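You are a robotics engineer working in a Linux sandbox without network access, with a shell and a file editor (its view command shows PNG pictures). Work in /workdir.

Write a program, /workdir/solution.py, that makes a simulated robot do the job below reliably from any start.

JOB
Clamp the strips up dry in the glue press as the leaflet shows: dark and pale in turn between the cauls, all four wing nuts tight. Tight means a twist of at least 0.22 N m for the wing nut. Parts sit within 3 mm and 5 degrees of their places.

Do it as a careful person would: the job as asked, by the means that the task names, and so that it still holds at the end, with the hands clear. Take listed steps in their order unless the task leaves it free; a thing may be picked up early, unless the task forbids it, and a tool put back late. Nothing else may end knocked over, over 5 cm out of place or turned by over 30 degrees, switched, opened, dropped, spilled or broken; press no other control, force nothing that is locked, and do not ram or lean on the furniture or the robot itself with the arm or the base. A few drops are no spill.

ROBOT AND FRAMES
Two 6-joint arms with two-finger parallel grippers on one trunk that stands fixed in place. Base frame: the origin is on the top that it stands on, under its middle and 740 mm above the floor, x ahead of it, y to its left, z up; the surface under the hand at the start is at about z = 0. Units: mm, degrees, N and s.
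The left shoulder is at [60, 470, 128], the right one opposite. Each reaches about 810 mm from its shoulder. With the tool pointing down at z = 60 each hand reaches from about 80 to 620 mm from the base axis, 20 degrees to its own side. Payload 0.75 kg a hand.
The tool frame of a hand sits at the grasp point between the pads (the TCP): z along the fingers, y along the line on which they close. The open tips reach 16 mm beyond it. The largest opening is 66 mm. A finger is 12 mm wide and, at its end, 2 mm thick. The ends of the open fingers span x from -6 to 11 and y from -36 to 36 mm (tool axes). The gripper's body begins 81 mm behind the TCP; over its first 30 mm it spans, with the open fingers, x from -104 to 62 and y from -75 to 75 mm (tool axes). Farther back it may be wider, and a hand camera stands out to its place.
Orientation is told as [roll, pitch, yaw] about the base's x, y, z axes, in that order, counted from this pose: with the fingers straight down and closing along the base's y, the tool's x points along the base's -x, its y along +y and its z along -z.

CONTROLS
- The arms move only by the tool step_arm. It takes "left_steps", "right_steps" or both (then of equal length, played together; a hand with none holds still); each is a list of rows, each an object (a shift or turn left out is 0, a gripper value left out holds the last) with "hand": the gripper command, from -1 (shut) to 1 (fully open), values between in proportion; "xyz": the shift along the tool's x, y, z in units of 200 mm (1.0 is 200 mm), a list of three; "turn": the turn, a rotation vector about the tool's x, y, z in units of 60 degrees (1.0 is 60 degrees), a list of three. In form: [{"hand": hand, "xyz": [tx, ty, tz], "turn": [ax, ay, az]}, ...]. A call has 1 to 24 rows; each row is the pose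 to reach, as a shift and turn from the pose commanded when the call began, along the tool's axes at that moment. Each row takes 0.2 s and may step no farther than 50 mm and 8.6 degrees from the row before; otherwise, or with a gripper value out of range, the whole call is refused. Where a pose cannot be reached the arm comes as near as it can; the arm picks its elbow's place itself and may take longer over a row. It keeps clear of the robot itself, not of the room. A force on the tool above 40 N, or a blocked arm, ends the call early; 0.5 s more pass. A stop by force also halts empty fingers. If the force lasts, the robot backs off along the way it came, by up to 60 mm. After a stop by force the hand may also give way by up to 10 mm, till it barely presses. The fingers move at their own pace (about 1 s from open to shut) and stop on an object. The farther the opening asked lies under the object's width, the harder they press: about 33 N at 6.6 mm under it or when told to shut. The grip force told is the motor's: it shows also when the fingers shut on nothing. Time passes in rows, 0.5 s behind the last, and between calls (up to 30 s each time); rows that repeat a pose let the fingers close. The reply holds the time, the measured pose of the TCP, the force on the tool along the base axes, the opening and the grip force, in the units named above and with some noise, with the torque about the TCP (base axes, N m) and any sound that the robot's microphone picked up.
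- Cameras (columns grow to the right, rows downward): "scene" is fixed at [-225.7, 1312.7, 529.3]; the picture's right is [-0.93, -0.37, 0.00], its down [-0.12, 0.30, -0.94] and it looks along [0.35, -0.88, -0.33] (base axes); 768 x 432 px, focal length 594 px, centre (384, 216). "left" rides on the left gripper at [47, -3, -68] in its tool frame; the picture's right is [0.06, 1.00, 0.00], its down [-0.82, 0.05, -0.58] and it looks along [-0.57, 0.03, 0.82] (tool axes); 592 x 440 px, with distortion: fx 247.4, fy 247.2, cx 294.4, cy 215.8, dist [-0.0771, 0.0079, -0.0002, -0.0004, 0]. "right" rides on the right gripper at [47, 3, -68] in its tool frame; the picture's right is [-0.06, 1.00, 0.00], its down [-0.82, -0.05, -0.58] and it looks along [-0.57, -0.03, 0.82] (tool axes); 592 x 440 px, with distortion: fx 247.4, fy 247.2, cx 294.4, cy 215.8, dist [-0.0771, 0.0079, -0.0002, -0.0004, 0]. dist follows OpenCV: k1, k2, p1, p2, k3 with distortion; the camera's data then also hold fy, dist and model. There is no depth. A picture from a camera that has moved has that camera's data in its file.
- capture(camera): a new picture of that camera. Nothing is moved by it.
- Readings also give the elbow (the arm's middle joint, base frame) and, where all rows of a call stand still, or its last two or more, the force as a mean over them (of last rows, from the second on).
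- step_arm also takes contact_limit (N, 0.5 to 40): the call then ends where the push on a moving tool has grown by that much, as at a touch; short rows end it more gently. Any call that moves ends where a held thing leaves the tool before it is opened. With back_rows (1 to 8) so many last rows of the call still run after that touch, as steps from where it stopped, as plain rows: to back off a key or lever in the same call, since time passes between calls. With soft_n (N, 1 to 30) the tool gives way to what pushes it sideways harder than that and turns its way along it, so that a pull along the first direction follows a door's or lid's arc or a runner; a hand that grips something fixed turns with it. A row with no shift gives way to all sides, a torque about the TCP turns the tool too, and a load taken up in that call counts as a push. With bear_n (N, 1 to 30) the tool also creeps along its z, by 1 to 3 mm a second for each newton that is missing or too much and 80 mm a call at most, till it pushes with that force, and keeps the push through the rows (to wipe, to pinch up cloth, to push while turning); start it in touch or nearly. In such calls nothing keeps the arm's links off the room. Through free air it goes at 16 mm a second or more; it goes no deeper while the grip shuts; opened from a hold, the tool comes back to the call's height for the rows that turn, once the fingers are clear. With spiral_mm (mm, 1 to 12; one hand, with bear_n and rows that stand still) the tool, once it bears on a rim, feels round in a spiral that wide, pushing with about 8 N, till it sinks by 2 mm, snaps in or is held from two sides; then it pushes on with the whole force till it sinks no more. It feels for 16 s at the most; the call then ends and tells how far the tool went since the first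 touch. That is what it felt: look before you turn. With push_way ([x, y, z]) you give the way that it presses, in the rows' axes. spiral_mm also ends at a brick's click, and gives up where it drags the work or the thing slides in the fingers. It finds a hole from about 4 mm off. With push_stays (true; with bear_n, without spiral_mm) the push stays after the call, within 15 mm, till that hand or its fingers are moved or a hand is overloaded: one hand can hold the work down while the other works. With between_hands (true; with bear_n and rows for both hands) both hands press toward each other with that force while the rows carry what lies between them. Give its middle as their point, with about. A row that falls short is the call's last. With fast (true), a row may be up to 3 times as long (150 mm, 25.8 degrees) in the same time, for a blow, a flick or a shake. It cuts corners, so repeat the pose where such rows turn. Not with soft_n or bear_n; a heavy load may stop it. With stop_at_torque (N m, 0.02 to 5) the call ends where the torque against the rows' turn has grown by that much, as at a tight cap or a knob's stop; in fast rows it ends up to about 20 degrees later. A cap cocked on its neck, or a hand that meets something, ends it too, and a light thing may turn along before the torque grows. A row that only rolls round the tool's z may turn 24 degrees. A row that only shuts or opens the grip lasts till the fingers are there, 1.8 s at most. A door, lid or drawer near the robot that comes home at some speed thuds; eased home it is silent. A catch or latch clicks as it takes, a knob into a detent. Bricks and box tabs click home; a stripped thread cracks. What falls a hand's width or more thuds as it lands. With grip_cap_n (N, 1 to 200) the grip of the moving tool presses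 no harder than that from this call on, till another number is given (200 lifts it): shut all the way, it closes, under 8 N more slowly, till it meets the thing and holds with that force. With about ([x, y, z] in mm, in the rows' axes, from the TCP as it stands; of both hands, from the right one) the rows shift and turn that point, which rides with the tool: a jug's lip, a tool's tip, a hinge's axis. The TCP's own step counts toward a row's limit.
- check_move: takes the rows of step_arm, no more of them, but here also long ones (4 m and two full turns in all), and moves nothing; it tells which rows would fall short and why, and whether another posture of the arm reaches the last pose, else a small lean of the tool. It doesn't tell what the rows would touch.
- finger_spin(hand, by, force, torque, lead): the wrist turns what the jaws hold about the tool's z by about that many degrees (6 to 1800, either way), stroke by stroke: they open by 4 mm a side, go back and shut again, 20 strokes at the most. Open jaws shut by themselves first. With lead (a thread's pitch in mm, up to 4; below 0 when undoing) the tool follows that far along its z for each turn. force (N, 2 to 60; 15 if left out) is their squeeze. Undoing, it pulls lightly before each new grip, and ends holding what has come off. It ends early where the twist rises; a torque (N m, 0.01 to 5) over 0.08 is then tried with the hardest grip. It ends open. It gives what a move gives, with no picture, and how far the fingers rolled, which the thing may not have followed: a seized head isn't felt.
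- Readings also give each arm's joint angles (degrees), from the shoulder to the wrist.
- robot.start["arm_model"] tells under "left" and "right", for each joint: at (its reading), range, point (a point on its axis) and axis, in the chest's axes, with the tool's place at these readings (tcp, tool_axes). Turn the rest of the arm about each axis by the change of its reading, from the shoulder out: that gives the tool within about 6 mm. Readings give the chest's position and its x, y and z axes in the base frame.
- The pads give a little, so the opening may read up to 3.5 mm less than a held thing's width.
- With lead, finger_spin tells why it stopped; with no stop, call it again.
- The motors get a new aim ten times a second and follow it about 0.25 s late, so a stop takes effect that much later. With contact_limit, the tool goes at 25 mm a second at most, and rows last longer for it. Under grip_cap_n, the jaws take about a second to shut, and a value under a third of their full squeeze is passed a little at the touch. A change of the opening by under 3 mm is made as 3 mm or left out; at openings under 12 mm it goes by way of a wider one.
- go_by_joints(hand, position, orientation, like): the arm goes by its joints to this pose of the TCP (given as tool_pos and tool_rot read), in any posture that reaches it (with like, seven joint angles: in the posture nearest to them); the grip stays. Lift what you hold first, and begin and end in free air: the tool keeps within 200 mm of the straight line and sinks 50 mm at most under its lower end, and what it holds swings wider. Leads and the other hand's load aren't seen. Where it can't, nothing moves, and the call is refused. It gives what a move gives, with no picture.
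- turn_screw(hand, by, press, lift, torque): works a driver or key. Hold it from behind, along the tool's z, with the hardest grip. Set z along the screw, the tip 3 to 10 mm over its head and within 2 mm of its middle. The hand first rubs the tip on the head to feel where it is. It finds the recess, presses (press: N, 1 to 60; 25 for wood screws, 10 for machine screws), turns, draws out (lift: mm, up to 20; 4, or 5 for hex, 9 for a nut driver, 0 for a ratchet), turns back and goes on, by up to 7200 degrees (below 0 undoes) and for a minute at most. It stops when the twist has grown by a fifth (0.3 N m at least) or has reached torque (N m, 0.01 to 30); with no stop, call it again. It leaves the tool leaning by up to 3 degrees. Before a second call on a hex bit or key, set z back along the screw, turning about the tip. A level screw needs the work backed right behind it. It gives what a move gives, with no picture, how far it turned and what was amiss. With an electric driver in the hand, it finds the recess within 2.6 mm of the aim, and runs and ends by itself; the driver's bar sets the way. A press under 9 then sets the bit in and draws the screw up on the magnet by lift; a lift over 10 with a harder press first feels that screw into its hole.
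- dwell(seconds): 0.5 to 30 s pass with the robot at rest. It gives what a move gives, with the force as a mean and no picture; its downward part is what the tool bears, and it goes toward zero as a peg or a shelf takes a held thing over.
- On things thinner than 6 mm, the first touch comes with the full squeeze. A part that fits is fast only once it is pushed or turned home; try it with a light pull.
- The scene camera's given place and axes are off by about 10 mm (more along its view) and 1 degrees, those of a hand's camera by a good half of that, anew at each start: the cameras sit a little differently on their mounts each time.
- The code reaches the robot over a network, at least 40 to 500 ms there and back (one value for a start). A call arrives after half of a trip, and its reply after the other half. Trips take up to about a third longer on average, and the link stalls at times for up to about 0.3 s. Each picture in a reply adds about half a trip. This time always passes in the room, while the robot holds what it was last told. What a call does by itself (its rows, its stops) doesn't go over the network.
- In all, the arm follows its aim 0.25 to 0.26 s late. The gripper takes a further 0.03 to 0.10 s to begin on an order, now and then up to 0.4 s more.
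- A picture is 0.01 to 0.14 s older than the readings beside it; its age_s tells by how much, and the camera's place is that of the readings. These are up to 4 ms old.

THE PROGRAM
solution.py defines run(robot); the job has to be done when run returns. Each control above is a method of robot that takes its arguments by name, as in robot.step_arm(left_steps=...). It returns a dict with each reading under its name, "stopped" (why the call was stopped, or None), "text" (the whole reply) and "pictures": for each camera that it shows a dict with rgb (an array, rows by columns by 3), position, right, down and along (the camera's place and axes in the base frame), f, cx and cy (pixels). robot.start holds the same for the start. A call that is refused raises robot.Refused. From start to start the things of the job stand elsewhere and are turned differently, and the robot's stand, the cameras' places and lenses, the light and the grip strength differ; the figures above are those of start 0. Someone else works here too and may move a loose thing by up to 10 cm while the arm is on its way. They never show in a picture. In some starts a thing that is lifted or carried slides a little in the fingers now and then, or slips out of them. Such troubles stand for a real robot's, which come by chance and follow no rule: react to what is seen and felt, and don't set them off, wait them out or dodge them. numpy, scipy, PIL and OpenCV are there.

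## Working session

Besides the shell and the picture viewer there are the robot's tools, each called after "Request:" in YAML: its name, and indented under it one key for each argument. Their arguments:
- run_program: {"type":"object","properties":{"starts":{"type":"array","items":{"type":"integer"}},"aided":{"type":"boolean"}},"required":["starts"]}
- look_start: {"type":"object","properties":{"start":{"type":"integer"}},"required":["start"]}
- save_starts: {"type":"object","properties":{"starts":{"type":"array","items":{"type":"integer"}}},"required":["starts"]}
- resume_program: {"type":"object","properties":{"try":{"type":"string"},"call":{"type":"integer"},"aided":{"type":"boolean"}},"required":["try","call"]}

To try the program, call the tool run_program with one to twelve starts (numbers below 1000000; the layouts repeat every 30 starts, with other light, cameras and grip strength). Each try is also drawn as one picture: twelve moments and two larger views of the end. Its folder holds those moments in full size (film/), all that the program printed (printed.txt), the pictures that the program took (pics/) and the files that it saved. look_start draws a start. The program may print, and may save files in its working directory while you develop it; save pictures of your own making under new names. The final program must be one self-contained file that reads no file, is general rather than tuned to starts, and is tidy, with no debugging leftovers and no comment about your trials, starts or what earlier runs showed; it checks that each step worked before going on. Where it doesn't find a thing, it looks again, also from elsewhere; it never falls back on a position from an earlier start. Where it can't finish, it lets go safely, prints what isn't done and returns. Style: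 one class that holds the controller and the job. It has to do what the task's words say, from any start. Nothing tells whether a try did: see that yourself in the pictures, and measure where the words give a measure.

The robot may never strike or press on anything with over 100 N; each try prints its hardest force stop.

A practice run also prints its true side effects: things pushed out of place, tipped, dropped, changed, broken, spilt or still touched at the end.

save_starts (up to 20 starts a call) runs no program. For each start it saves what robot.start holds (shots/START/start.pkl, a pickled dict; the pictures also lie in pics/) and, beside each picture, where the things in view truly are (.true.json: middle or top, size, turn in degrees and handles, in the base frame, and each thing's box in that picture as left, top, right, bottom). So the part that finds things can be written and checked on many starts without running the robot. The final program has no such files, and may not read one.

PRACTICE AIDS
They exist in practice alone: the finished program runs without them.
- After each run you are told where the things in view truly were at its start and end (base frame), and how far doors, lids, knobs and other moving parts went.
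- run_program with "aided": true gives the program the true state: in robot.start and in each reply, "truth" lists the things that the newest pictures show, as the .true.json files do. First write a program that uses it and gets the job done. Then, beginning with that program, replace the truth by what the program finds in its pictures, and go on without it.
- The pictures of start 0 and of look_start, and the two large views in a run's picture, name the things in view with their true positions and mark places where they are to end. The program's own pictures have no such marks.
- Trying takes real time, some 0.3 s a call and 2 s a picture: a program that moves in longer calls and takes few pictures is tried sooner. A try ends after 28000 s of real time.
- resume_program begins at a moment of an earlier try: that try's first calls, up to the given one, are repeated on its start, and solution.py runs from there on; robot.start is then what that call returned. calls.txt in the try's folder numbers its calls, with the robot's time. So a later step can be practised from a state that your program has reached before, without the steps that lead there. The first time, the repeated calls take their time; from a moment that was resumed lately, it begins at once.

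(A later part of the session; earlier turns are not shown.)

```bash
cd /workdir; cat src/p7_find.py src/p8_job.py
```

```text
    # ------------------------------------------------------- finding things

    def find_press(self):
        stand_in = Record(shape=PRESS, slot=True, holder=None, placed=False)
        for (x, y), arm in itertools.product(((250, 0), (330, 80), (180, -80)), self.arms):
            view = self.peek(arm, (x, y + arm.side * 30, 0), 370, slant=20, facing=0)
            for pose in self.scan([view], PRESS, PRESS_TOP, (270, 0), (180, 280), np.arange(-21, 22, 3), 3, step=4):
                fit = self.confirm([view], stand_in, pose, (6, 6, 12, 3, 3, 3))
                if fit.match > SURE and fit.count > 80:
                    self.press = self.new_thing("press", PRESS, frame(fit.pose[:3, 3] * (1, 1, 0),
                                                (0, 0, heading(fit.pose[:, 0]))), flat(20, 4))
                    self.measure(view, self.press)
                    return [view]
        raise Trouble("the press was not found")

    def tour(self, arm):
        """Pictures of the press from all round, of the arm's side of the table, and of the fingers."""
        views, centre = [], apply(self.press.pose, (0, 0, PRESS_TOP))
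        for distance, swing, slant in ((330, 50, 15), (290, -50, 15), (300, -125, 5), (290, 0, 40),
                                       (270, 135, 5), (270, 65, 30)):
            views.append(self.peek(arm, centre + (0, arm.side * 25, 0), distance, swing, slant))
            self.measure(views[-1], self.press, SURE)
        views.append(self.peek(arm, centre + (170, arm.side * 70, 0), 300, 30, 35))
        views += self.sweep(arm, 0)
        self.travel(arm, hand_pose((380, arm.side * 440, 300), tilt=50))
        for width in (18, OPEN):
            self.set_fingers(arm, width)
            views.append(self.snap(arm))
            views[-1].fingers = True
        return views

    def sweep(self, arm, shift):
        """Pictures that cover the arm's side of the table, the first of them looking outward."""
        inner = self.press.pose[1, 3] + arm.side * 220
        rows = np.linspace(arm.side * 430, inner, 2 + (arm.side * inner < 180))
        spots = [(350, arm.side * 560, 90 * arm.side, 25)] + [(330, y, -90 * arm.side, 10) for y in rows]
        spots += [(x, arm.side * 380, 0, 10) for x in (440, 240)]
        return [self.peek(arm, (x + shift, y + shift, 0), 370, slant=slant, facing=facing + shift)
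                for x, y, facing, slant in spots]

    def find_wall(self, arm, views):
        """How far out the table is free on an arm's side."""
        foot = Record(edges=line((-200, 0, 0), (200, 0, 0), (0, -arm.side, 0)), planes=[], rounds=(),
                      centre=np.zeros(3), radius=200.0)
        outermost = max((arm.side * apply(thing.pose, thing.shape.corners)[:, 1]).max() for thing in self.things)
        nearest = max(outermost + 8, 570)
        for pose in self.scan(views, foot, 0, (370, arm.side * (nearest + 130)), (1, 130), np.arange(-3, 4), 1, 0.4):
            return arm.side * pose[1, 3] - 8
        return nearest + 120

    def calibrate(self, views):
        """Work the arms' errors out anew from stored views, starting from the present estimate."""
        now = [arm.q for arm in self.arms]
        for arm in self.arms:
            self.doubt_arm(arm)
        for thing in self.things:
            self.assume(thing, thing.pose, flat(8, 2))
        for view in views:
            self.note_joints(view.arm, view.q)
            if hasattr(view, "fingers"):
                fingers = Record(shape=finger_outline(view.width), slot=None, holder=view.arm, pose=np.eye(4),
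                                 pivot=np.zeros(3))
                view.fingers = self.measure(view, fingers, SURE)
            else:
                for thing in self.things:
                    self.measure(view, thing, SURE)
        for arm, q in zip(self.arms, now):
            self.note_joints(arm, q)
            self.assume(arm.slack, np.eye(4), SLACK)
        for view in views:
            view.camera = self.tool(view.arm, view.q) @ view.arm.mount.pose

    def plank_name(self, shape, colour):
        red, green, blue = colour
        if shape is BATTEN:
            return "cross batten" if red > blue + 15 else None
        if green > red:
            return "green caul"
        return "dark strip" if red - green > 1.1 * (green - blue) else "pale strip"

    def spot_planks(self, views, shape, centre, span, but=None):
        """Planks on the table that are not known yet, as (name, pose)."""
        stand_in, found = but or Record(shape=shape, slot=True, holder=None, placed=False), []
        taken = [thing.pose[:3, 3] for thing in self.things if thing is not but and not thing.holder]
        for pose in self.scan(views, shape, shape.thickness, centre, span, np.arange(0, 180, 3), 12):
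            if all(size(pose[:3, 3] - point) > 20 for point in taken):
                fit = self.confirm(views, stand_in, pose, (2, 2, 1, 0.1, 0.1, 2))
                colour = self.colour(fit.views, stand_in, fit.pose)
                if fit.match > SURE and fit.count > 40 and colour is not None:
                    taken.append(fit.pose[:3, 3])
                    found.append((self.plank_name(shape, colour), fit.pose))
        return found

    def named(self, name):
        return [thing for thing in self.things if thing.name == name]

    def survey(self):
        """Calibrate both arms and find the press, the rack and the planks."""
        for arm in self.arms:
            self.park(arm)
        views = self.find_press()
        for arm in self.arms:
            views += self.tour(arm)
        self.calibrate(views)
        table = [view for view in views if not hasattr(view, "fingers")]
        if not all(any(getattr(view, "fingers", None) for view in views if view.arm is arm) for arm in self.arms):
            raise Trouble("the fingers were not seen")
        for shift in (40, -40, None):
            for pose in () if self.rack else self.scan(table, RACK, RACK_TOP, self.press.pose[:2, 3] + (205, 0),
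                                                       (100, 150), np.arange(-20, 21, 2), 1):
                fit = self.confirm(table, Record(shape=RACK, slot=True, holder=None, placed=False), pose, flat(3, 2))
                if fit.match > SEEN:
                    self.rack = self.new_thing("rack", RACK, fit.pose, flat(2, 1))
            for shape in (STRIP, BATTEN):
                for name, pose in self.spot_planks(table, shape, (340, 0), (300, 680)):
                    if name and len(self.named(name)) < PLANKS[name][1]:
                        pose[2, 3] = PLANKS[name][0].thickness / 2
                        self.new_thing(name, PLANKS[name][0], pose, flat(2, 1))
            if self.rack and all(len(self.named(name)) == count for name, (_, count) in PLANKS.items()):
                break
            if shift is None:
                raise Trouble("not all the parts were found")
            for arm in self.arms:
                more = self.sweep(arm, shift) + [self.peek(arm, apply(self.press.pose, (130, shift, 0)), 300, shift, 25)]
                views, table = views + more, table + more
        self.calibrate(views)
        for arm in self.arms:
            arm.wall = self.find_wall(arm, table)
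        self.add_small_parts()

    def add_small_parts(self):
        """Expect the pins, washers and nuts at their seats on the rack; each is looked for before it is taken."""
        seats = ([("guide pin", PIN, (0, y, 54)) for y in (140, -140)]
                 + [("washer", WASHER, (-28, y, 27.7)) for y in RACK_ROW]
                 + [("wing nut", NUT, (22.5, y, RACK_TOP)) for y in RACK_ROW])
        for name, shape, seat in seats:
            self.new_thing(name, shape, self.rack.pose @ frame(seat), flat(2, 0))

    # ------------------------------------------------------------ handling

    def rest(self, thing, pose, shift=3.0, turn=3.0):
        """Expect a thing to rest at about this pose."""
        thing.holder = None
        if thing.name == "guide pin" and lean(pose) < 45:
            self.assume(thing, pose, (0.4, 0.4, 1, turn, turn, 0), (0, 0, -40 * np.sign(pose[2, 2])))
        else:
            self.assume(thing, pose, flat(shift, turn * (thing.name != "washer")))

    def free_around(self, cloud, shape, pose):
        """Clearance of a thing on the table from a cloud and the side walls."""
        corners = apply(pose, shape.corners)
        return min(gap_to(cloud, [(pose, shape)], 45), *(arm.wall - (arm.side * corners[:, 1]).max() for arm in self.arms))

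    def make_room(self, plank, grips, goals):
        """Slide a plank, with the fingertips on its top, to where it can be taken."""
        cloud, start, shifts = self.obstacles(but=plank), plank.pose, []
        least = min(self.free_around(cloud, plank.shape, start), 8) - 1
        for angle in range(0, 360, 30):
            for distance in range(15, 91, 15):
                shift = distance * turned(z=angle)[:3, 0]
                gap = self.free_around(cloud, plank.shape, shifted(start, shift))
                if gap < least:
                    break
                shifts.append((distance / 5 - gap, shift))
        for _, shift in sorted(shifts, key=lambda option: option[0])[:10]:
            plank.pose = shifted(start, shift)
            then = self.plan(plank, grips, goals)
            plank.pose = start
            plan = then and then.gap > 3 and self.plan(plank, touch_grips(plank.shape),
                                                       [make_goal(shifted(start, shift), 30)])
            if plan:
                self.travel(plan.arm, shifted(start @ plan.grip, 25 * UP), plan.opening)
                self.rest(plank, start)
                if not self.measure(self.look(plan.arm), plank):
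                    raise Trouble(f"the {plank.name} is not where it was")
                tool = shifted(plank.pose @ plan.grip, -6 * UP)
                self.glide(plan.arm, tool, 8, free=False)
                self.glide(plan.arm, shifted(tool, 1.1 * shift), 6, free=False)
                print("pressed", self.tool(plan.arm)[:3, 3] - shifted(tool, 1.1 * shift)[:3, 3], plan.arm.reply["text"])
                self.glide(plan.arm, shifted(self.tool(plan.arm), 30 * UP))
                self.rest(plank, shifted(plank.pose, 0.7 * shift), 0.4 * size(shift), 6)
                self.measure(self.look(plan.arm), plank)
                print("slid", plank.pose[:3, 3] - start[:3, 3], shift)
                return
        raise Trouble(f"no way to take the {plank.name}")

    def fetch(self, thing, grips, goals):
        """Pick a thing up so that it can be brought to one of the goals."""
        for _ in range(4):
            plan = self.plan(thing, grips, goals)
            if thing.name in PLANKS and not (plan and plan.gap > 2.5):
                self.make_room(thing, grips, goals)
                continue
            if not plan:
                raise Trouble(f"no way to take the {thing.name}")
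            arm, expected = plan.arm, thing.pose
            self.travel(arm, shifted(expected @ plan.grip, HOVER * UP), plan.opening)
            self.rest(thing, expected)
            if not self.measure(self.look(arm), thing):
                raise Trouble(f"the {thing.name} is not where it was")
            if size(thing.pose[:3, 3] - expected[:3, 3]) < 5 and size(turn_between(expected, thing.pose)) < 6:
                break
        self.glide(arm, shifted(thing.pose @ plan.grip, 20 * UP), width=plan.opening)
        self.measure(self.look(arm), thing)
        self.settle(arm, shifted(thing.pose @ plan.grip, 16 * UP), 1.2, tries=2)
        self.glide(arm, shifted(thing.pose @ plan.grip, 3 * UP), 8)
        self.glide(arm, thing.pose @ plan.grip, 8)
        self.settle(arm, thing.pose @ plan.grip, 0.8, tries=3)
        self.set_fingers(arm, 0)
        if not -4.5 < arm.width - plan.width < 2.5:
            self.set_fingers(arm, plan.opening)
            self.glide(arm, shifted(self.tool(arm), 30 * UP))
            raise Trouble(f"the fingers missed the {thing.name}")
        thing.holder, pose = arm, inverse(self.tool(arm)) @ thing.pose
        self.assume(thing, pose, (0.8, 1, 0.8, 1.5, 1.5, 1.5), apply(inverse(pose), PINCH))
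        self.glide(arm, shifted(self.tool(arm), 35 * UP), 12)
        self.check_hold(thing)
        return plan

    def check_hold(self, thing):
        """See how a thing sits in the fingers."""
        view = self.look(thing.holder)
        if not self.measure(view, thing, shifts=SLIPS):
            raise Trouble(f"the {thing.name} is not seen in the fingers")
        return view

    def present(self, thing, pose, tolerance):
        """Bring a held thing exactly to a pose in free air."""
        tool = pose @ inverse(thing.pose)
        self.glide(thing.holder, tool, 10)
        return self.settle(thing.holder, tool, tolerance, apply(thing.pose, thing.shape.keys))

    def lower(self, thing, pose, speed=6):
        """Lower a held thing to a pose; return how far above it the thing stays."""
        self.glide(thing.holder, pose @ inverse(thing.pose), speed, free=False)
        return self.where(thing)[2, 3] - pose[2, 3]

    def let_go(self, plan, pose, rise=25):
        arm = plan.arm
        self.set_fingers(arm, plan.opening)
        self.rest(plan.thing, pose)
        self.glide(arm, self.within_reach(arm, shifted(self.tool(arm), rise * UP)), 12)

    def thread(self, thing, entry, depth):
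        """Start a held thing onto its posts or into its hole; entry is its pose as it just meets them."""
        arm, rim = thing.holder, apply(entry(), thing.shape.keys)[:, 2].min()
        self.travel(arm, shifted(entry(), 20 * UP) @ inverse(thing.pose))
        for attempt in range(6):
            self.check_hold(thing)
            self.present(thing, shifted(entry(), 7 * UP), 1.5)
            self.check_hold(thing)
            self.present(thing, shifted(entry(), 3 * UP), 0.7)
            self.lower(thing, shifted(entry(), -depth * UP), 4)
            self.check_hold(thing)
            print("sunk", rim - apply(self.where(thing), thing.shape.keys)[:, 2], (inverse(entry()) @ self.where(thing))[:3, 3])
            if apply(self.where(thing), thing.shape.keys)[:, 2].max() < rim - depth / 2:
                return
            self.glide(arm, shifted(self.tool(arm), (depth + 8) * UP), 8)
        raise Trouble(f"the {thing.name} does not go in")

    # --------------------------------------------------------------- steps

    def choose(self, name, point):
        return min((thing for thing in self.named(name) if not thing.placed),
                   key=lambda thing: size(thing.pose[:3, 3] - point))

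    def inspect(self, arm):
        """Look down on the press, and see how the pins stand."""
        view = self.peek(arm, apply(self.press.pose, (0, 0, 100)), 170, slant=10, facing=0)
        for pin in self.named("guide pin"):
            if pin.placed:
                self.assume(pin, shifted(pin.pose, (PIN_TOP - 51 - pin.pose[2, 3]) * UP), (0.4, 0.4, 0.15, 1.5, 1.5, 0), (0, 0, -40))
                self.measure(view, pin)
                print("pin top", apply(inverse(self.press.pose) @ pin.pose, (0, 0, 51)))
        return view

    def set_pin(self, hole):
        seat = frame((*hole, PRESS_TOP - HOLE_DEPTH + 51))
        pin = self.choose("guide pin", apply(self.press.pose, seat[:3, 3]))
        goals = [make_goal(self.press.pose @ seat @ turned(z=spin), HOLE_DEPTH + 25) for spin in range(0, 360, 15)]
        plan = self.fetch(pin, pin_grips(), goals)
        seat = inverse(self.press.pose) @ plan.goal.pose
        self.thread(pin, lambda: shifted(self.press.pose @ seat, HOLE_DEPTH * UP), 12)
        self.lower(pin, shifted(self.press.pose @ seat, -1.5 * UP))
        self.let_go(plan, self.press.pose @ seat, 35)
        pin.placed = True
        self.inspect(plan.arm)

    def stack(self, name, level):
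        shape = PLANKS[name][0]
        seat = frame((0, 0, level + shape.thickness / 2), (0, 0, 90))
        plank = self.choose(name, self.press.pose[:3, 3])
        goals = [make_goal(self.press.pose @ seat @ turned(z=spin), PIN_TOP - level + 22, min(32, PIN_TOP - level - 8))
                 for spin in (0, 180)]
        plan = self.fetch(plank, plank_grips(shape), goals)
        seat = inverse(self.press.pose) @ plan.goal.pose

        def entry():
            tops = [apply(pin.pose, (0, 0, 51)) for pin in self.named("guide pin")]
            along = (tops[0] - tops[1]) * np.sign((tops[0] - tops[1]) @ plan.goal.pose[:3, 0])
            return frame((*np.mean(tops, 0)[:2], PIN_TOP + shape.thickness / 2), (0, 0, heading(along)))

        self.thread(plank, entry, min(12, PIN_TOP - level))
        print("short", self.lower(plank, shifted(self.press.pose @ seat, (plan.fall - 1) * UP), 10))
        self.let_go(plan, self.press.pose @ seat)
        plank.placed = True
        self.assume(plank, plank.pose, (1, 1, 2, 1, 1, 0.5))
        self.measure(self.inspect(plan.arm), plank)
        print("plank", (inverse(self.press.pose @ seat) @ plank.pose)[:3, 3], lean(plank.pose))

    def lay_batten(self, y):
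        seat = frame((0, y, STACK_TOP + BATTEN.thickness / 2))
        batten = self.choose("cross batten", apply(self.press.pose, seat[:3, 3]))
        goals = [make_goal(self.press.pose @ seat @ turned(z=spin), STUD_TOP - STACK_TOP + 22, 12) for spin in (0, 180)]
        plan = self.fetch(batten, plank_grips(BATTEN), goals)
        seat = inverse(self.press.pose) @ plan.goal.pose
        self.thread(batten, lambda: shifted(self.press.pose @ seat, (STUD_TOP - STACK_TOP) * UP), 9)
        print("short", self.lower(batten, shifted(self.press.pose @ seat, (plan.fall - 1) * UP)))
        self.let_go(plan, self.press.pose @ seat)
        batten.placed = True
        self.assume(batten, batten.pose, (1, 1, 2, 1, 1, 1))
        self.measure(self.peek(plan.arm, batten.pose[:3, 3], 150, slant=15, facing=-90 * plan.arm.side), batten)
        print("batten", (inverse(self.press.pose @ seat) @ batten.pose)[:3, 3], lean(batten.pose))

    def set_washer(self, stud):
        seat = frame((*stud, STACK_TOP + BATTEN.thickness + 1.5))
        washer = self.choose("washer", apply(self.press.pose, seat[:3, 3]))
        goals = [make_goal(self.press.pose @ seat @ turned(z=spin), 35) for spin in range(0, 360, 15)]
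        plan = self.fetch(washer, washer_grips(), goals)
        seat = inverse(self.press.pose) @ plan.goal.pose
        self.thread(washer, lambda: shifted(self.press.pose @ seat, (STUD_TOP - STACK_TOP - BATTEN.thickness) * UP), 7)
        print("short", self.lower(washer, shifted(self.press.pose @ seat, 2 * UP)))
        self.let_go(plan, self.press.pose @ seat)
        washer.placed = True
        self.assume(washer, washer.pose, (0.5, 0.5, 2, 1, 1, 0))
        self.measure(self.look(plan.arm), washer)
        print("washer", (inverse(self.press.pose @ seat) @ washer.pose)[:3, 3], lean(washer.pose))

    def work(self):
        self.survey()
        for hole in PIN_HOLES:
            self.set_pin(hole)
        level = PRESS_TOP
        for name in LAYERS:
            self.stack(name, level)
            level += PLANKS[name][0].thickness
        for y in (64, -64):
            self.lay_batten(y)
        for stud in STUDS:
            self.set_washer(stud)


def run(robot):
    GluePress(robot).work()
```

```bash
cd /workdir/dev; cat build.py hooks.py ld.py ed.py sheet.py crop.py x2.py x3.py x4.py
```

```text
import glob,sys
src=''.join(open(f).read() for f in sorted(glob.glob('/workdir/src/p*.py')))
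open('/workdir/job.py','w').write(src)
if len(sys.argv)>1 and sys.argv[1]=='final': open('/workdir/solution.py','w').write(src)
elif len(sys.argv)>1: open('/workdir/solution.py','w').write(src+'\n\nDEV=%r\n'%dict(a.split('=') for a in sys.argv[2:])+open('/workdir/dev/hooks.py').read())
# ---------------------------------------------------------------- dev hooks
import os, pickle, time, traceback
np.set_printoptions(precision=2, suppress=True, linewidth=200)
SHAPES = {k: v for k, v in globals().items() if isinstance(v, Record) and hasattr(v, 'cloud')}
class Pk(pickle.Pickler):
    def persistent_id(self, o):
        if isinstance(o, Record):
            for k, v in SHAPES.items():
                if o is v: return k
class Up(pickle.Unpickler):
    def persistent_load(self, k): return SHAPES[k]
    def find_class(self, m, n): return Record if n == 'Record' else super().find_class(m, n)
import sys, types
_m = types.ModuleType('devrec'); _m.Record = Record; sys.modules['devrec'] = _m; Record.__module__ = 'devrec'
class Counted:
    def __init__(s, robot, n=0): s.r, s.n, s.start, s.Refused, s.pics, s.truth = robot, n, robot.start, robot.Refused, 0, None
    def __getattr__(s, name):
        f = getattr(s.r, name)
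        def g(**kw):
            r = f(**kw); s.n += 1
            if name == 'capture': s.pics += 1
            if r.get('truth'): s.truth = r['truth']
            first = r.get('text', '').split('\nt:')[0]
            if r.get('stopped') or any(w in r.get('text', '') for w in ('short', 'sound', 'heard', 'click', 'thud', 'crack')): print(f'   [{s.n}] !! {r.get("stopped")} | {r["text"][:330]!r}')
            return r
        return g
STAGES = ('survey', 'set_pin', 'stack', 'lay_batten', 'set_washer', 'find_nuts', 'ready_nut', 'start_nut', 'tighten', 'fit_nut', 'review')
class Dev(GluePress):
    stage = 0; skip = 0; depth = 0; ov = None
    def log(s, *a): print(f'   [{s.robot.n}]', *a)
    def flush(s):
        if s.ov is not None: cv2.imwrite(s.ov[1], s.ov[2], [cv2.IMWRITE_JPEG_QUALITY, 88])
        s.ov = None
    def snap(s, arm):
        v = super().snap(arm); v.n = s.robot.n; s.flush(); os.makedirs('ov', exist_ok=True); os.makedirs('views', exist_ok=True)
        s.ov = (v, f'ov/{v.n:04d}.jpg', cv2.resize(v.rgb[:, :, ::-1], None, fx=2, fy=2, interpolation=cv2.INTER_CUBIC))
        if s.rack and DEV.get('views', '1') == '1':
            with open(f'views/{v.n:04d}.pkl', 'wb') as f: Pk(f).dump((s.state(), v))
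        return v
    def state(s): return {k: v for k, v in vars(s).items() if k not in ('robot', 'ov', 'depth', 'skip', 'stage', 'last_fit', 'trials')}
    def measure(s, view, thing, *a, **k):
        s.trials = []; r = super().measure(view, thing, *a, **k); f = r or max(s.trials, key=lambda f: f.match); ms = '/'.join(f'{t.match:.2f}' + '*' * (t is f and len(s.trials) > 1) for t in s.trials); s.trials = []
        if s.ov is not None and s.ov[0] is view and f is not None:
            m = s.marks(view, thing, s.where(thing) if r else f.pose, np.zeros(3))
            for u in (m.pixels + .5) * 2 - .5: cv2.circle(s.ov[2], (int(u[0] * 16), int(u[1] * 16)), 14, (0, 255, 0) if r else (0, 0, 255), -1, cv2.LINE_AA, 4)
            if s.rack and (thing not in (s.press, s.rack) or size(f.twist[:3]) > 1.5 and r or f.count > 60 and not r):
                s.log(f'see {getattr(thing, "name", "fingers")}{" held" if thing.holder else ""}: {"ok" if r else "NO"} {ms} n{f.count} twist', f.twist)
        return r
    def trial(s, *a, **k):
        f = super().trial(*a, **k); s.trials.append(f); return f
    def settle(s, arm, tool, tol, *a, **k):
        n = s.robot.n; s.trace = [s.tool(arm)[:3, 3] - tool[:3, 3]]; s.tgt = tool; r = super().settle(arm, tool, tol, *a, **k)
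        s.log(f'settle {s.robot.n - n} -> {r:.2f} (tol {tol})', *[np.round(t, 1) for t in s.trace]); s.trace = None; return r
    def follow(s, arm, legs, *a, **k):
        q0 = arm.q; t0 = arm.trim.copy(); super().follow(arm, legs, *a, **k)
        if getattr(s, 'trace', None): s.trace.append(s.tool(arm)[:3, 3] - s.tgt[:3, 3])
        with open('moves.txt', 'a') as f: f.write(' '.join('%.3f' % x for x in np.r_[s.robot.n, arm.side, a[0], k.get('free', a[2] if len(a) > 2 else True), q0, legs[-1][-1], arm.q, arm.command, arm.way, s.tool(arm)[:3, 3] - s.tool(arm, legs[-1][-1])[:3, 3]]) + '\n')
    def plan(s, thing, *a, **k):
        t = time.process_time(); p = super().plan(thing, *a, **k)
        if p:
            d = lambda M: f'at {M[:3,3].round()} lean {lean(M):.0f} q6 {s.solve(p.arm, M)[0][5]:.0f} str {s.solve(p.arm, M)[1]:.0f}'
            s.log(f'plan {thing.name}: {p.arm.name} cost {p.cost:.1f} gap {p.gap:.1f} fall {p.fall} open {p.opening} | {d(thing.pose @ p.grip)} -> {d(p.goal.pose @ p.grip)} ({time.process_time() - t:.1f}s)')
        else: s.log(f'plan {thing.name}: none ({time.process_time() - t:.1f}s)')
        return p
    def set_fingers(s, arm, w):
        super().set_fingers(arm, w)
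        if w == 0 and s.depth_quiet(): s.log(f'grip {arm.width} force {arm.reply[arm.name + "_grasp_force"]}')
    def depth_quiet(s): return True
def staged(name):
    def f(s, *a, **k):
        if s.depth: return getattr(GluePress, name)(s, *a, **k)
        s.stage += 1
        if s.stage <= s.skip: return
        if s.stage > int(DEV.get('last', 999)): raise KeyboardInterrupt
        print(f'== stage {s.stage} {name} {[x for x in a if not isinstance(x, Record)]} call {s.robot.n} wall {time.time() - s.t0:.0f} cpu {time.process_time():.0f}'); s.depth = 1
        try: r = getattr(GluePress, name)(s, *a, **k)
        finally: s.depth = 0
        with open(f'state_{s.stage:02d}_{s.robot.n}.pkl', 'wb') as fh: Pk(fh).dump(s.state())
        if name == 'survey':
            for a in s.arms: print(a.name, 'wall', a.wall, 'offset', a.offset, 'mount', a.mount.pose[:3, 3] - a.told_mount[:3, 3], 'base', a.base.pose[:3, 3] - a.shoulder[:3, 3])
            print([(t.name, *t.pose[:2, 3].round().tolist(), round(heading(t.pose[:, 0]))) for t in s.things[:12]])
        return r
    return f
for _n in STAGES:
    if hasattr(GluePress, _n): setattr(Dev, _n, staged(_n))
def run(robot):
    if 'resume' in DEV:
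        job = Dev.__new__(Dev); vars(job).update(Up(open(DEV['resume'], 'rb')).load())
        _, st, n = os.path.basename(DEV['resume'])[:-4].split('_'); job.robot = Counted(robot, int(n)); job.skip = int(st)
    else: job = Dev(Counted(robot))
    job.t0 = time.time()
    try:
        if 'exp' in DEV: exec(open(DEV['exp']).read(), dict(globals(), job=job, s=job))
        else: job.work()
    except KeyboardInterrupt: pass
    except Exception: print(traceback.format_exc()[-1500:])
    job.flush(); print(f'end: call {job.robot.n} pics {job.robot.pics} wall {time.time() - job.t0:.0f} cpu {time.process_time():.0f}')
import sys,os,glob
src=''.join(open(f).read() for f in sorted(glob.glob('/workdir/src/p*.py')))
DEV={}
exec(src); exec(open('/workdir/dev/hooks.py').read())
def load(run,call):
    st,v=Up(open(glob.glob(f'/workdir/runs/{run}*/views/{call:04d}.pkl')[0],'rb')).load()
    s=GluePress.__new__(GluePress);vars(s).update(st);return s,v
def loadstate(run,stage):
    st=Up(open(glob.glob(f'/workdir/runs/{run}*/state_{stage:02d}_*.pkl')[0],'rb')).load()
    s=GluePress.__new__(GluePress);vars(s).update(st);return s
import glob
def rep(old,new,count=1):
    hits=[f for f in sorted(glob.glob('/workdir/src/p*.py')) if old in open(f).read()]
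    assert len(hits)>=1,('not found',old[:80])
    n=sum(open(f).read().count(old) for f in hits)
    assert count==0 or n==count,('count',n,old[:80])
    for f in hits:
        s=open(f).read().replace(old,new);open(f,'w').write(s)
def func(name,new):
    """replace a whole def (method or function) by new text"""
    import re
    for f in sorted(glob.glob('/workdir/src/p*.py')):
        s=open(f).read();m=re.search(r'^( *)(@staticmethod\n *)?def '+name+r'\(',s,re.M)
        if m:
            ind=len(m.group(1));L=s[m.start():].split('\n');k=2 if m.group(2) else 1
            while k<len(L) and (not L[k].strip() or len(L[k])-len(L[k].lstrip())>ind):k+=1
            tail='\n'.join(L[k:]);new=new.strip('\n')
            open(f,'w').write(s[:m.start()]+(new+('\n\n' if ind and (tail.startswith(' ') or not tail) else '\n\n\n') if new else '')+tail);return
    raise KeyError(name)
import sys,cv2,glob,numpy as np
# sheet.py run cols scale n1 n2 ...   (n: call number, or a-b)
run,cols,k=sys.argv[1],int(sys.argv[2]),float(sys.argv[3]);F=sorted(glob.glob(f'/workdir/runs/{run}*/ov/*.jpg'));S=[]
for a in sys.argv[4:]:
    lo,hi=(a.split('-')*2)[:2];S+=[f for f in F if int(lo)<=int(f[-8:-4])<=int(hi)]
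I=[]
for f in S:
    im=cv2.resize(cv2.imread(f),None,fx=k/2,fy=k/2,interpolation=cv2.INTER_AREA);cv2.putText(im,f[-8:-4],(5,20),0,.6,(0,255,255),2);I.append(im)
while len(I)%cols:I.append(0*I[0])
cv2.imwrite('/workdir/v/m.png',np.vstack([np.hstack(I[i:i+cols]) for i in range(0,len(I),cols)]))
import sys,cv2,glob,numpy as np
# crop.py run x0 y0 x1 y1 scale calls...  (coordinates in the 1x picture); raw=1 env for raw view
import os
run=sys.argv[1];x0,y0,x1,y1=[int(2*float(a)) for a in sys.argv[2:6]];k=float(sys.argv[6]);F=sorted(glob.glob(f'/workdir/runs/{run}*/ov/*.jpg'));S=[]
for a in sys.argv[7:]:
    lo,hi=(a.split('-')*2)[:2];S+=[f for f in F if int(lo)<=int(f[-8:-4])<=int(hi)]
I=[]
for f in S:
    im=cv2.resize(cv2.imread(f)[y0:y1,x0:x1],None,fx=k/2,fy=k/2,interpolation=cv2.INTER_CUBIC);cv2.putText(im,f[-8:-4],(5,20),0,.6,(0,255,255),2);I.append(im)
cols=max(1,min(len(I),1700//I[0].shape[1]))
while len(I)%cols:I.append(0*I[0])
cv2.imwrite('/workdir/v/m.png',np.vstack([np.hstack(I[i:i+cols]) for i in range(0,len(I),cols)]))
nut=s.choose('wing nut',np.array([475,31,18.]))
def g(facing,tilt):
    tool=hand_pose((0,0,0),facing,tilt)
    return Record(tool=shifted(tool,np.array([0,0,14.5])-apply(tool,(3.5,0,7))),width=46,opening=56,play=0,cost=(tilt-25)**2/100)
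seat=frame((-42,64,STUD_TOP))
goals=[make_goal(s.press.pose@seat@turned(z=a),25) for a in range(0,360,15)]
plan=s.fetch(nut,[g(f,t) for f in (90,270) for t in (20,25,30)],goals,) 
arm=plan.arm
seat=inverse(s.press.pose)@plan.goal.pose
E=lambda z:shifted(s.press.pose@seat,z*UP)
s.travel(arm,E(20)@inverse(nut.pose));s.check_hold(nut)
s.present(nut,E(7),1.5);s.check_hold(nut);s.present(nut,E(3),.6)
def rep(tag):
    r=arm.reply;n=arm.name
    print(tag,(inverse(s.press.pose)@s.where(nut))[:3,3]-seat[:3,3],'lean %.1f'%lean(s.where(nut)),'F',r[n+'_wrist_force'],'T',r[n+'_ft_torque'],'w',arm.width,r['stopped'])
rep('above')
for z in (-2,-4,-6,-8): s.lower(nut,E(z),3);rep(f'down {z}')
s.check_hold(nut);rep('seen')
s.let_go(plan,E(-3));nut.placed=True
for v in (lambda:s.look(arm),lambda:s.peek(arm,E(5)[:3,3],110,60,50)):
    s.assume(nut,nut.pose,(.7,.7,2,4,4,4));s.measure(v(),nut);rep('free')
with open(f'state_17_{s.robot.n}.pkl','wb') as fh: Pk(fh).dump(s.state())
arm=s.arms[0];nut=s.held(arm);stud=np.array([42,64,0.])
def rep(tag):
    r=arm.reply;n=arm.name
    print(tag,(inverse(s.press.pose)@s.tool(arm))[:3,3]-stud,'q6 %.1f cmd %.1f'%(arm.q[5],arm.command[5]),'F',r[n+'_wrist_force'],'T',r[n+'_ft_torque'],'w',arm.width,r['stopped'])
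def see():
    p=nut.pose;s.assume(nut,frame((*apply(s.press.pose,stud)[:2],p[2,3]),(0,0,heading(p[:,0]))),(.4,.4,1.2,1.5,1.5,5))
    s.measure(s.look(arm),nut);print('nut',(inverse(s.press.pose)@nut.pose)[:3,3]-stud,'head %.1f lean %.1f'%(heading(nut.pose[:,0]),lean(nut.pose)))
nut.pose=s.where(nut);nut.holder=None;nut.placed=True
s.set_fingers(arm,58);see()
E5=np.eye(6)[5]*-arm.side
def grip_pose():
    c=apply(s.press.pose,stud)+UP*(nut.pose[2,3]+19.5)
    P=[hand_pose(c,heading(nut.pose[:,0])+a) for a in (90,270)]
    return min(P,key=lambda p:abs(joint_angles(arm.side,inverse(arm.base.pose)@p)[0][5]-arm.side*80))
for k in range(12):
    s.follow(arm,[[s.joints_for(arm,grip_pose())]],40)
    s.settle(arm,grip_pose(),1.0,tries=2);see()
    if nut.pose[2,3]<132.2: break
    s.set_fingers(arm,0);rep('shut')
    c=arm.command.copy();s.send(arm,[c+E5*a for a in (10,30,50,70,90,110,130,150,170,180,180)],stop_at_torque=0.3);rep('turned')
    s.set_fingers(arm,58);nut.pose=shifted(nut.pose,-.6*UP)
with open(f'state_17_{s.robot.n}.pkl','wb') as fh: Pk(fh).dump(s.state())
arm=s.arms[0];nut=[n for n in s.named('wing nut') if n.placed][0];stud=np.array([42,64,0.])
def rep(tag):
    r=arm.reply;n=arm.name
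    print(tag,(inverse(s.press.pose)@s.tool(arm))[:3,3]-stud,'q6 %.1f cmd %.1f'%(arm.q[5],arm.command[5]),'F',r[n+'_wrist_force'],'T',r[n+'_ft_torque'],'w',arm.width,r['stopped'])
def see():
    p=nut.pose;s.assume(nut,frame((*apply(s.press.pose,stud)[:2],p[2,3]),(0,0,heading(p[:,0]))),(.4,.4,1.2,1.5,1.5,5))
    s.measure(s.look(arm),nut);print('nut',(inverse(s.press.pose)@nut.pose)[:3,3]-stud,'head %.1f lean %.1f'%(heading(nut.pose[:,0]),lean(nut.pose)))
E5=np.eye(6)[5]*-arm.side
def grip_pose():
    c=apply(s.press.pose,stud)+UP*(nut.pose[2,3]+19.5)
    P=[hand_pose(c,heading(nut.pose[:,0])+a) for a in (90,270)]
    return min(P,key=lambda p:abs(joint_angles(arm.side,inverse(arm.base.pose)@p)[0][5]-arm.side*80))

done=False
for k in range(5):
    s.follow(arm,[[s.joints_for(arm,grip_pose())]],40)
    s.settle(arm,grip_pose(),1.0,tries=2);see()
    s.set_fingers(arm,0);rep('shut');L=[]
    for a in range(30):
        c=arm.command.copy();s.send(arm,[c+E5*a for a in (3,6,6,6)]);T=arm.reply['left_ft_torque'][2];L.append(f'{arm.q[5]:.1f}/{arm.q[5]-arm.command[5]:.1f}:{T}')
        if T>0.75:done=True;break
    print(' '.join(L))
    s.set_fingers(arm,58);nut.pose=shifted(nut.pose,-.6*UP)
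    if done:break
rep('end')
```

View /workdir/start0/pics/000_scene.png

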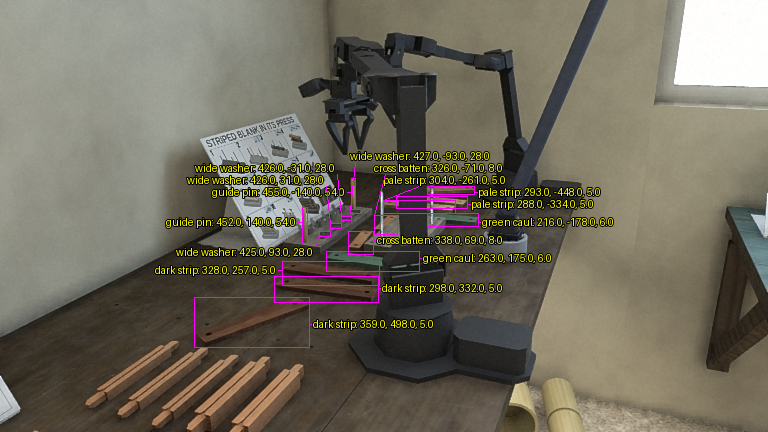

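```bash
cd /workdir; ls runs/022_start0 runs/022_start0/ov; cat runs/022_start0/printed.txt | head -60; ls shots/1 shots/1/pics; ls runs/008_start0; tail -5 runs/008_start0/printed.txt; tail -3 runs/014_start0/printed.txt; tail -3 runs/017_start0/printed.txt
```

```text
runs/022_start0:
calls.txt
film
film.png
moves.txt
ov
pics
printed.txt
solution.py
state_17_541.pkl
views

runs/022_start0/ov:
0513.jpg
0515.jpg
0521.jpg
0523.jpg
0525.jpg
0536.jpg
0539.jpg
0541.jpg
   [510] plan wing nut: left cost 1.4 gap 4.7 fall 0.0 open 56 | at [476.  33.  40.] lean 20 q6 -50 str 566 -> at [200.  65. 164.] lean 20 q6 -4 str 426 (0.2s)
   [513] see wing nut: ok 0.60 n146 twist [-1.67 -0.96 -0.04 -0.01  0.    0.04]
   [515] see wing nut: ok 0.60 n168 twist [-0.01  0.12 -0.05 -0.01  0.    0.15]
   [516] settle 1 -> 0.60 (tol 1.2) [0.1 0.3 3.5] [ 0.6  0.1 -0.2]
   [518] settle 0 -> 0.16 (tol 0.8) [-0.1 -0.   0.3]
   [519] grip 43.8 force 32.6
   [521] see wing nut held: ok 0.65*/0.66/0.66 n185 twist [ 0.02 -0.19 -0.06 -0.92 -0.2  -0.41]
   [523] see wing nut held: ok 0.69*/0.69/0.70 n186 twist [-0.04  0.04  0.06  0.06 -0.02  0.11]
   [524] settle 0 -> 0.53 (tol 1.5) [-0.4 -0.2  0.8]
   [525] see wing nut held: ok 0.64*/0.65/0.64 n186 twist [-0.02  0.04  0.07  0.01 -0.03  0.03]
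   [531] settle 5 -> 1.50 (tol 0.6) [ 0.4 -0.3 -1.5] [ 0.2  0.8 -1. ] [ 0.3  1.  -0.6] [-0.5 -0.5  1. ] [-0.7 -0.  -0.7] [-1.2  0.5 -1. ]
above [-1.32  0.53  2.01] lean 0.4 F [0.7, -6.2, -1.2] T [0.12, 0.05, 0.04] w 43.8 None
down -2 [ 1.07 -0.98  0.34] lean 0.4 F [-0.8, 0.1, 1.6] T [-0.11, -0.01, -0.03] w 43.8 None
down -4 [ 0.95 -0.54 -0.73] lean 0.3 F [1.6, -0.7, 3.5] T [0.09, 0.08, -0.09] w 43.8 None
down -6 [-0.17 -0.43 -4.7 ] lean 0.3 F [0.1, 1.2, 5.1] T [0.13, 0.02, 0.05] w 43.8 None
down -8 [-0.17 -0.43 -4.7 ] lean 0.3 F [1.1, -1.2, 8.9] T [0.34, 0.07, 0.03] w 43.8 None
   [536] see wing nut held: ok 0.58*/0.57/0.60 n187 twist [-0.04  0.07  0.03 -0.12 -0.12  0.07]
seen [-0.31 -0.2  -4.42] lean 0.0 F [1.1, -1.2, 8.9] T [0.34, 0.07, 0.03] w 43.8 None
   [539] see wing nut: ok 0.67 n161 twist [ 0.03 -0.83 -2.08 -0.89 -1.21  0.22]
free [ 0.03 -0.76 -5.05] lean 1.5 F [1.6, 0.8, -5.0] T [-0.1, 0.01, -0.08] w 55.8 None
   [541] see wing nut: ok 0.74 n99 twist [ 0.44  0.56  0.49  0.47  1.28 -0.94]
free [ 0.45 -0.23 -4.57] lean 0.4 F [-0.2, -1.4, 3.9] T [0.14, 0.08, 0.01] w 65.8 None
end: call 541 pics 8 wall 25 cpu 5
shots/1:
pics
start.pkl

shots/1/pics:
000_left.json
000_left.png
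000_left.true.json
000_right.json
000_right.png
000_right.true.json
000_scene.json
000_scene.png
000_scene.true.json
calls.txt
film
film.png
moves.txt
ov
pics
printed.txt
solution.py
state_01_65.pkl
views
  File "solution.py", line 1154, in check_hold
    raise Trouble(f"the {thing.name} is not seen in the fingers")
<run_path>.Trouble: the guide pin is not seen in the fingers

end: call 81 pics 34 wall 92 cpu 30
<run_path>.Trouble: no clear way for the arm

end: call 357 pics 42 wall 169 cpu 38
   [510] see washer: ok 0.75 n86 twist [-0.03 -0.36  1.03  0.06  0.52  0.  ]
washer [0.3  0.14 1.01] 0.5797931716644674
end: call 510 pics 21 wall 81 cpu 20
```

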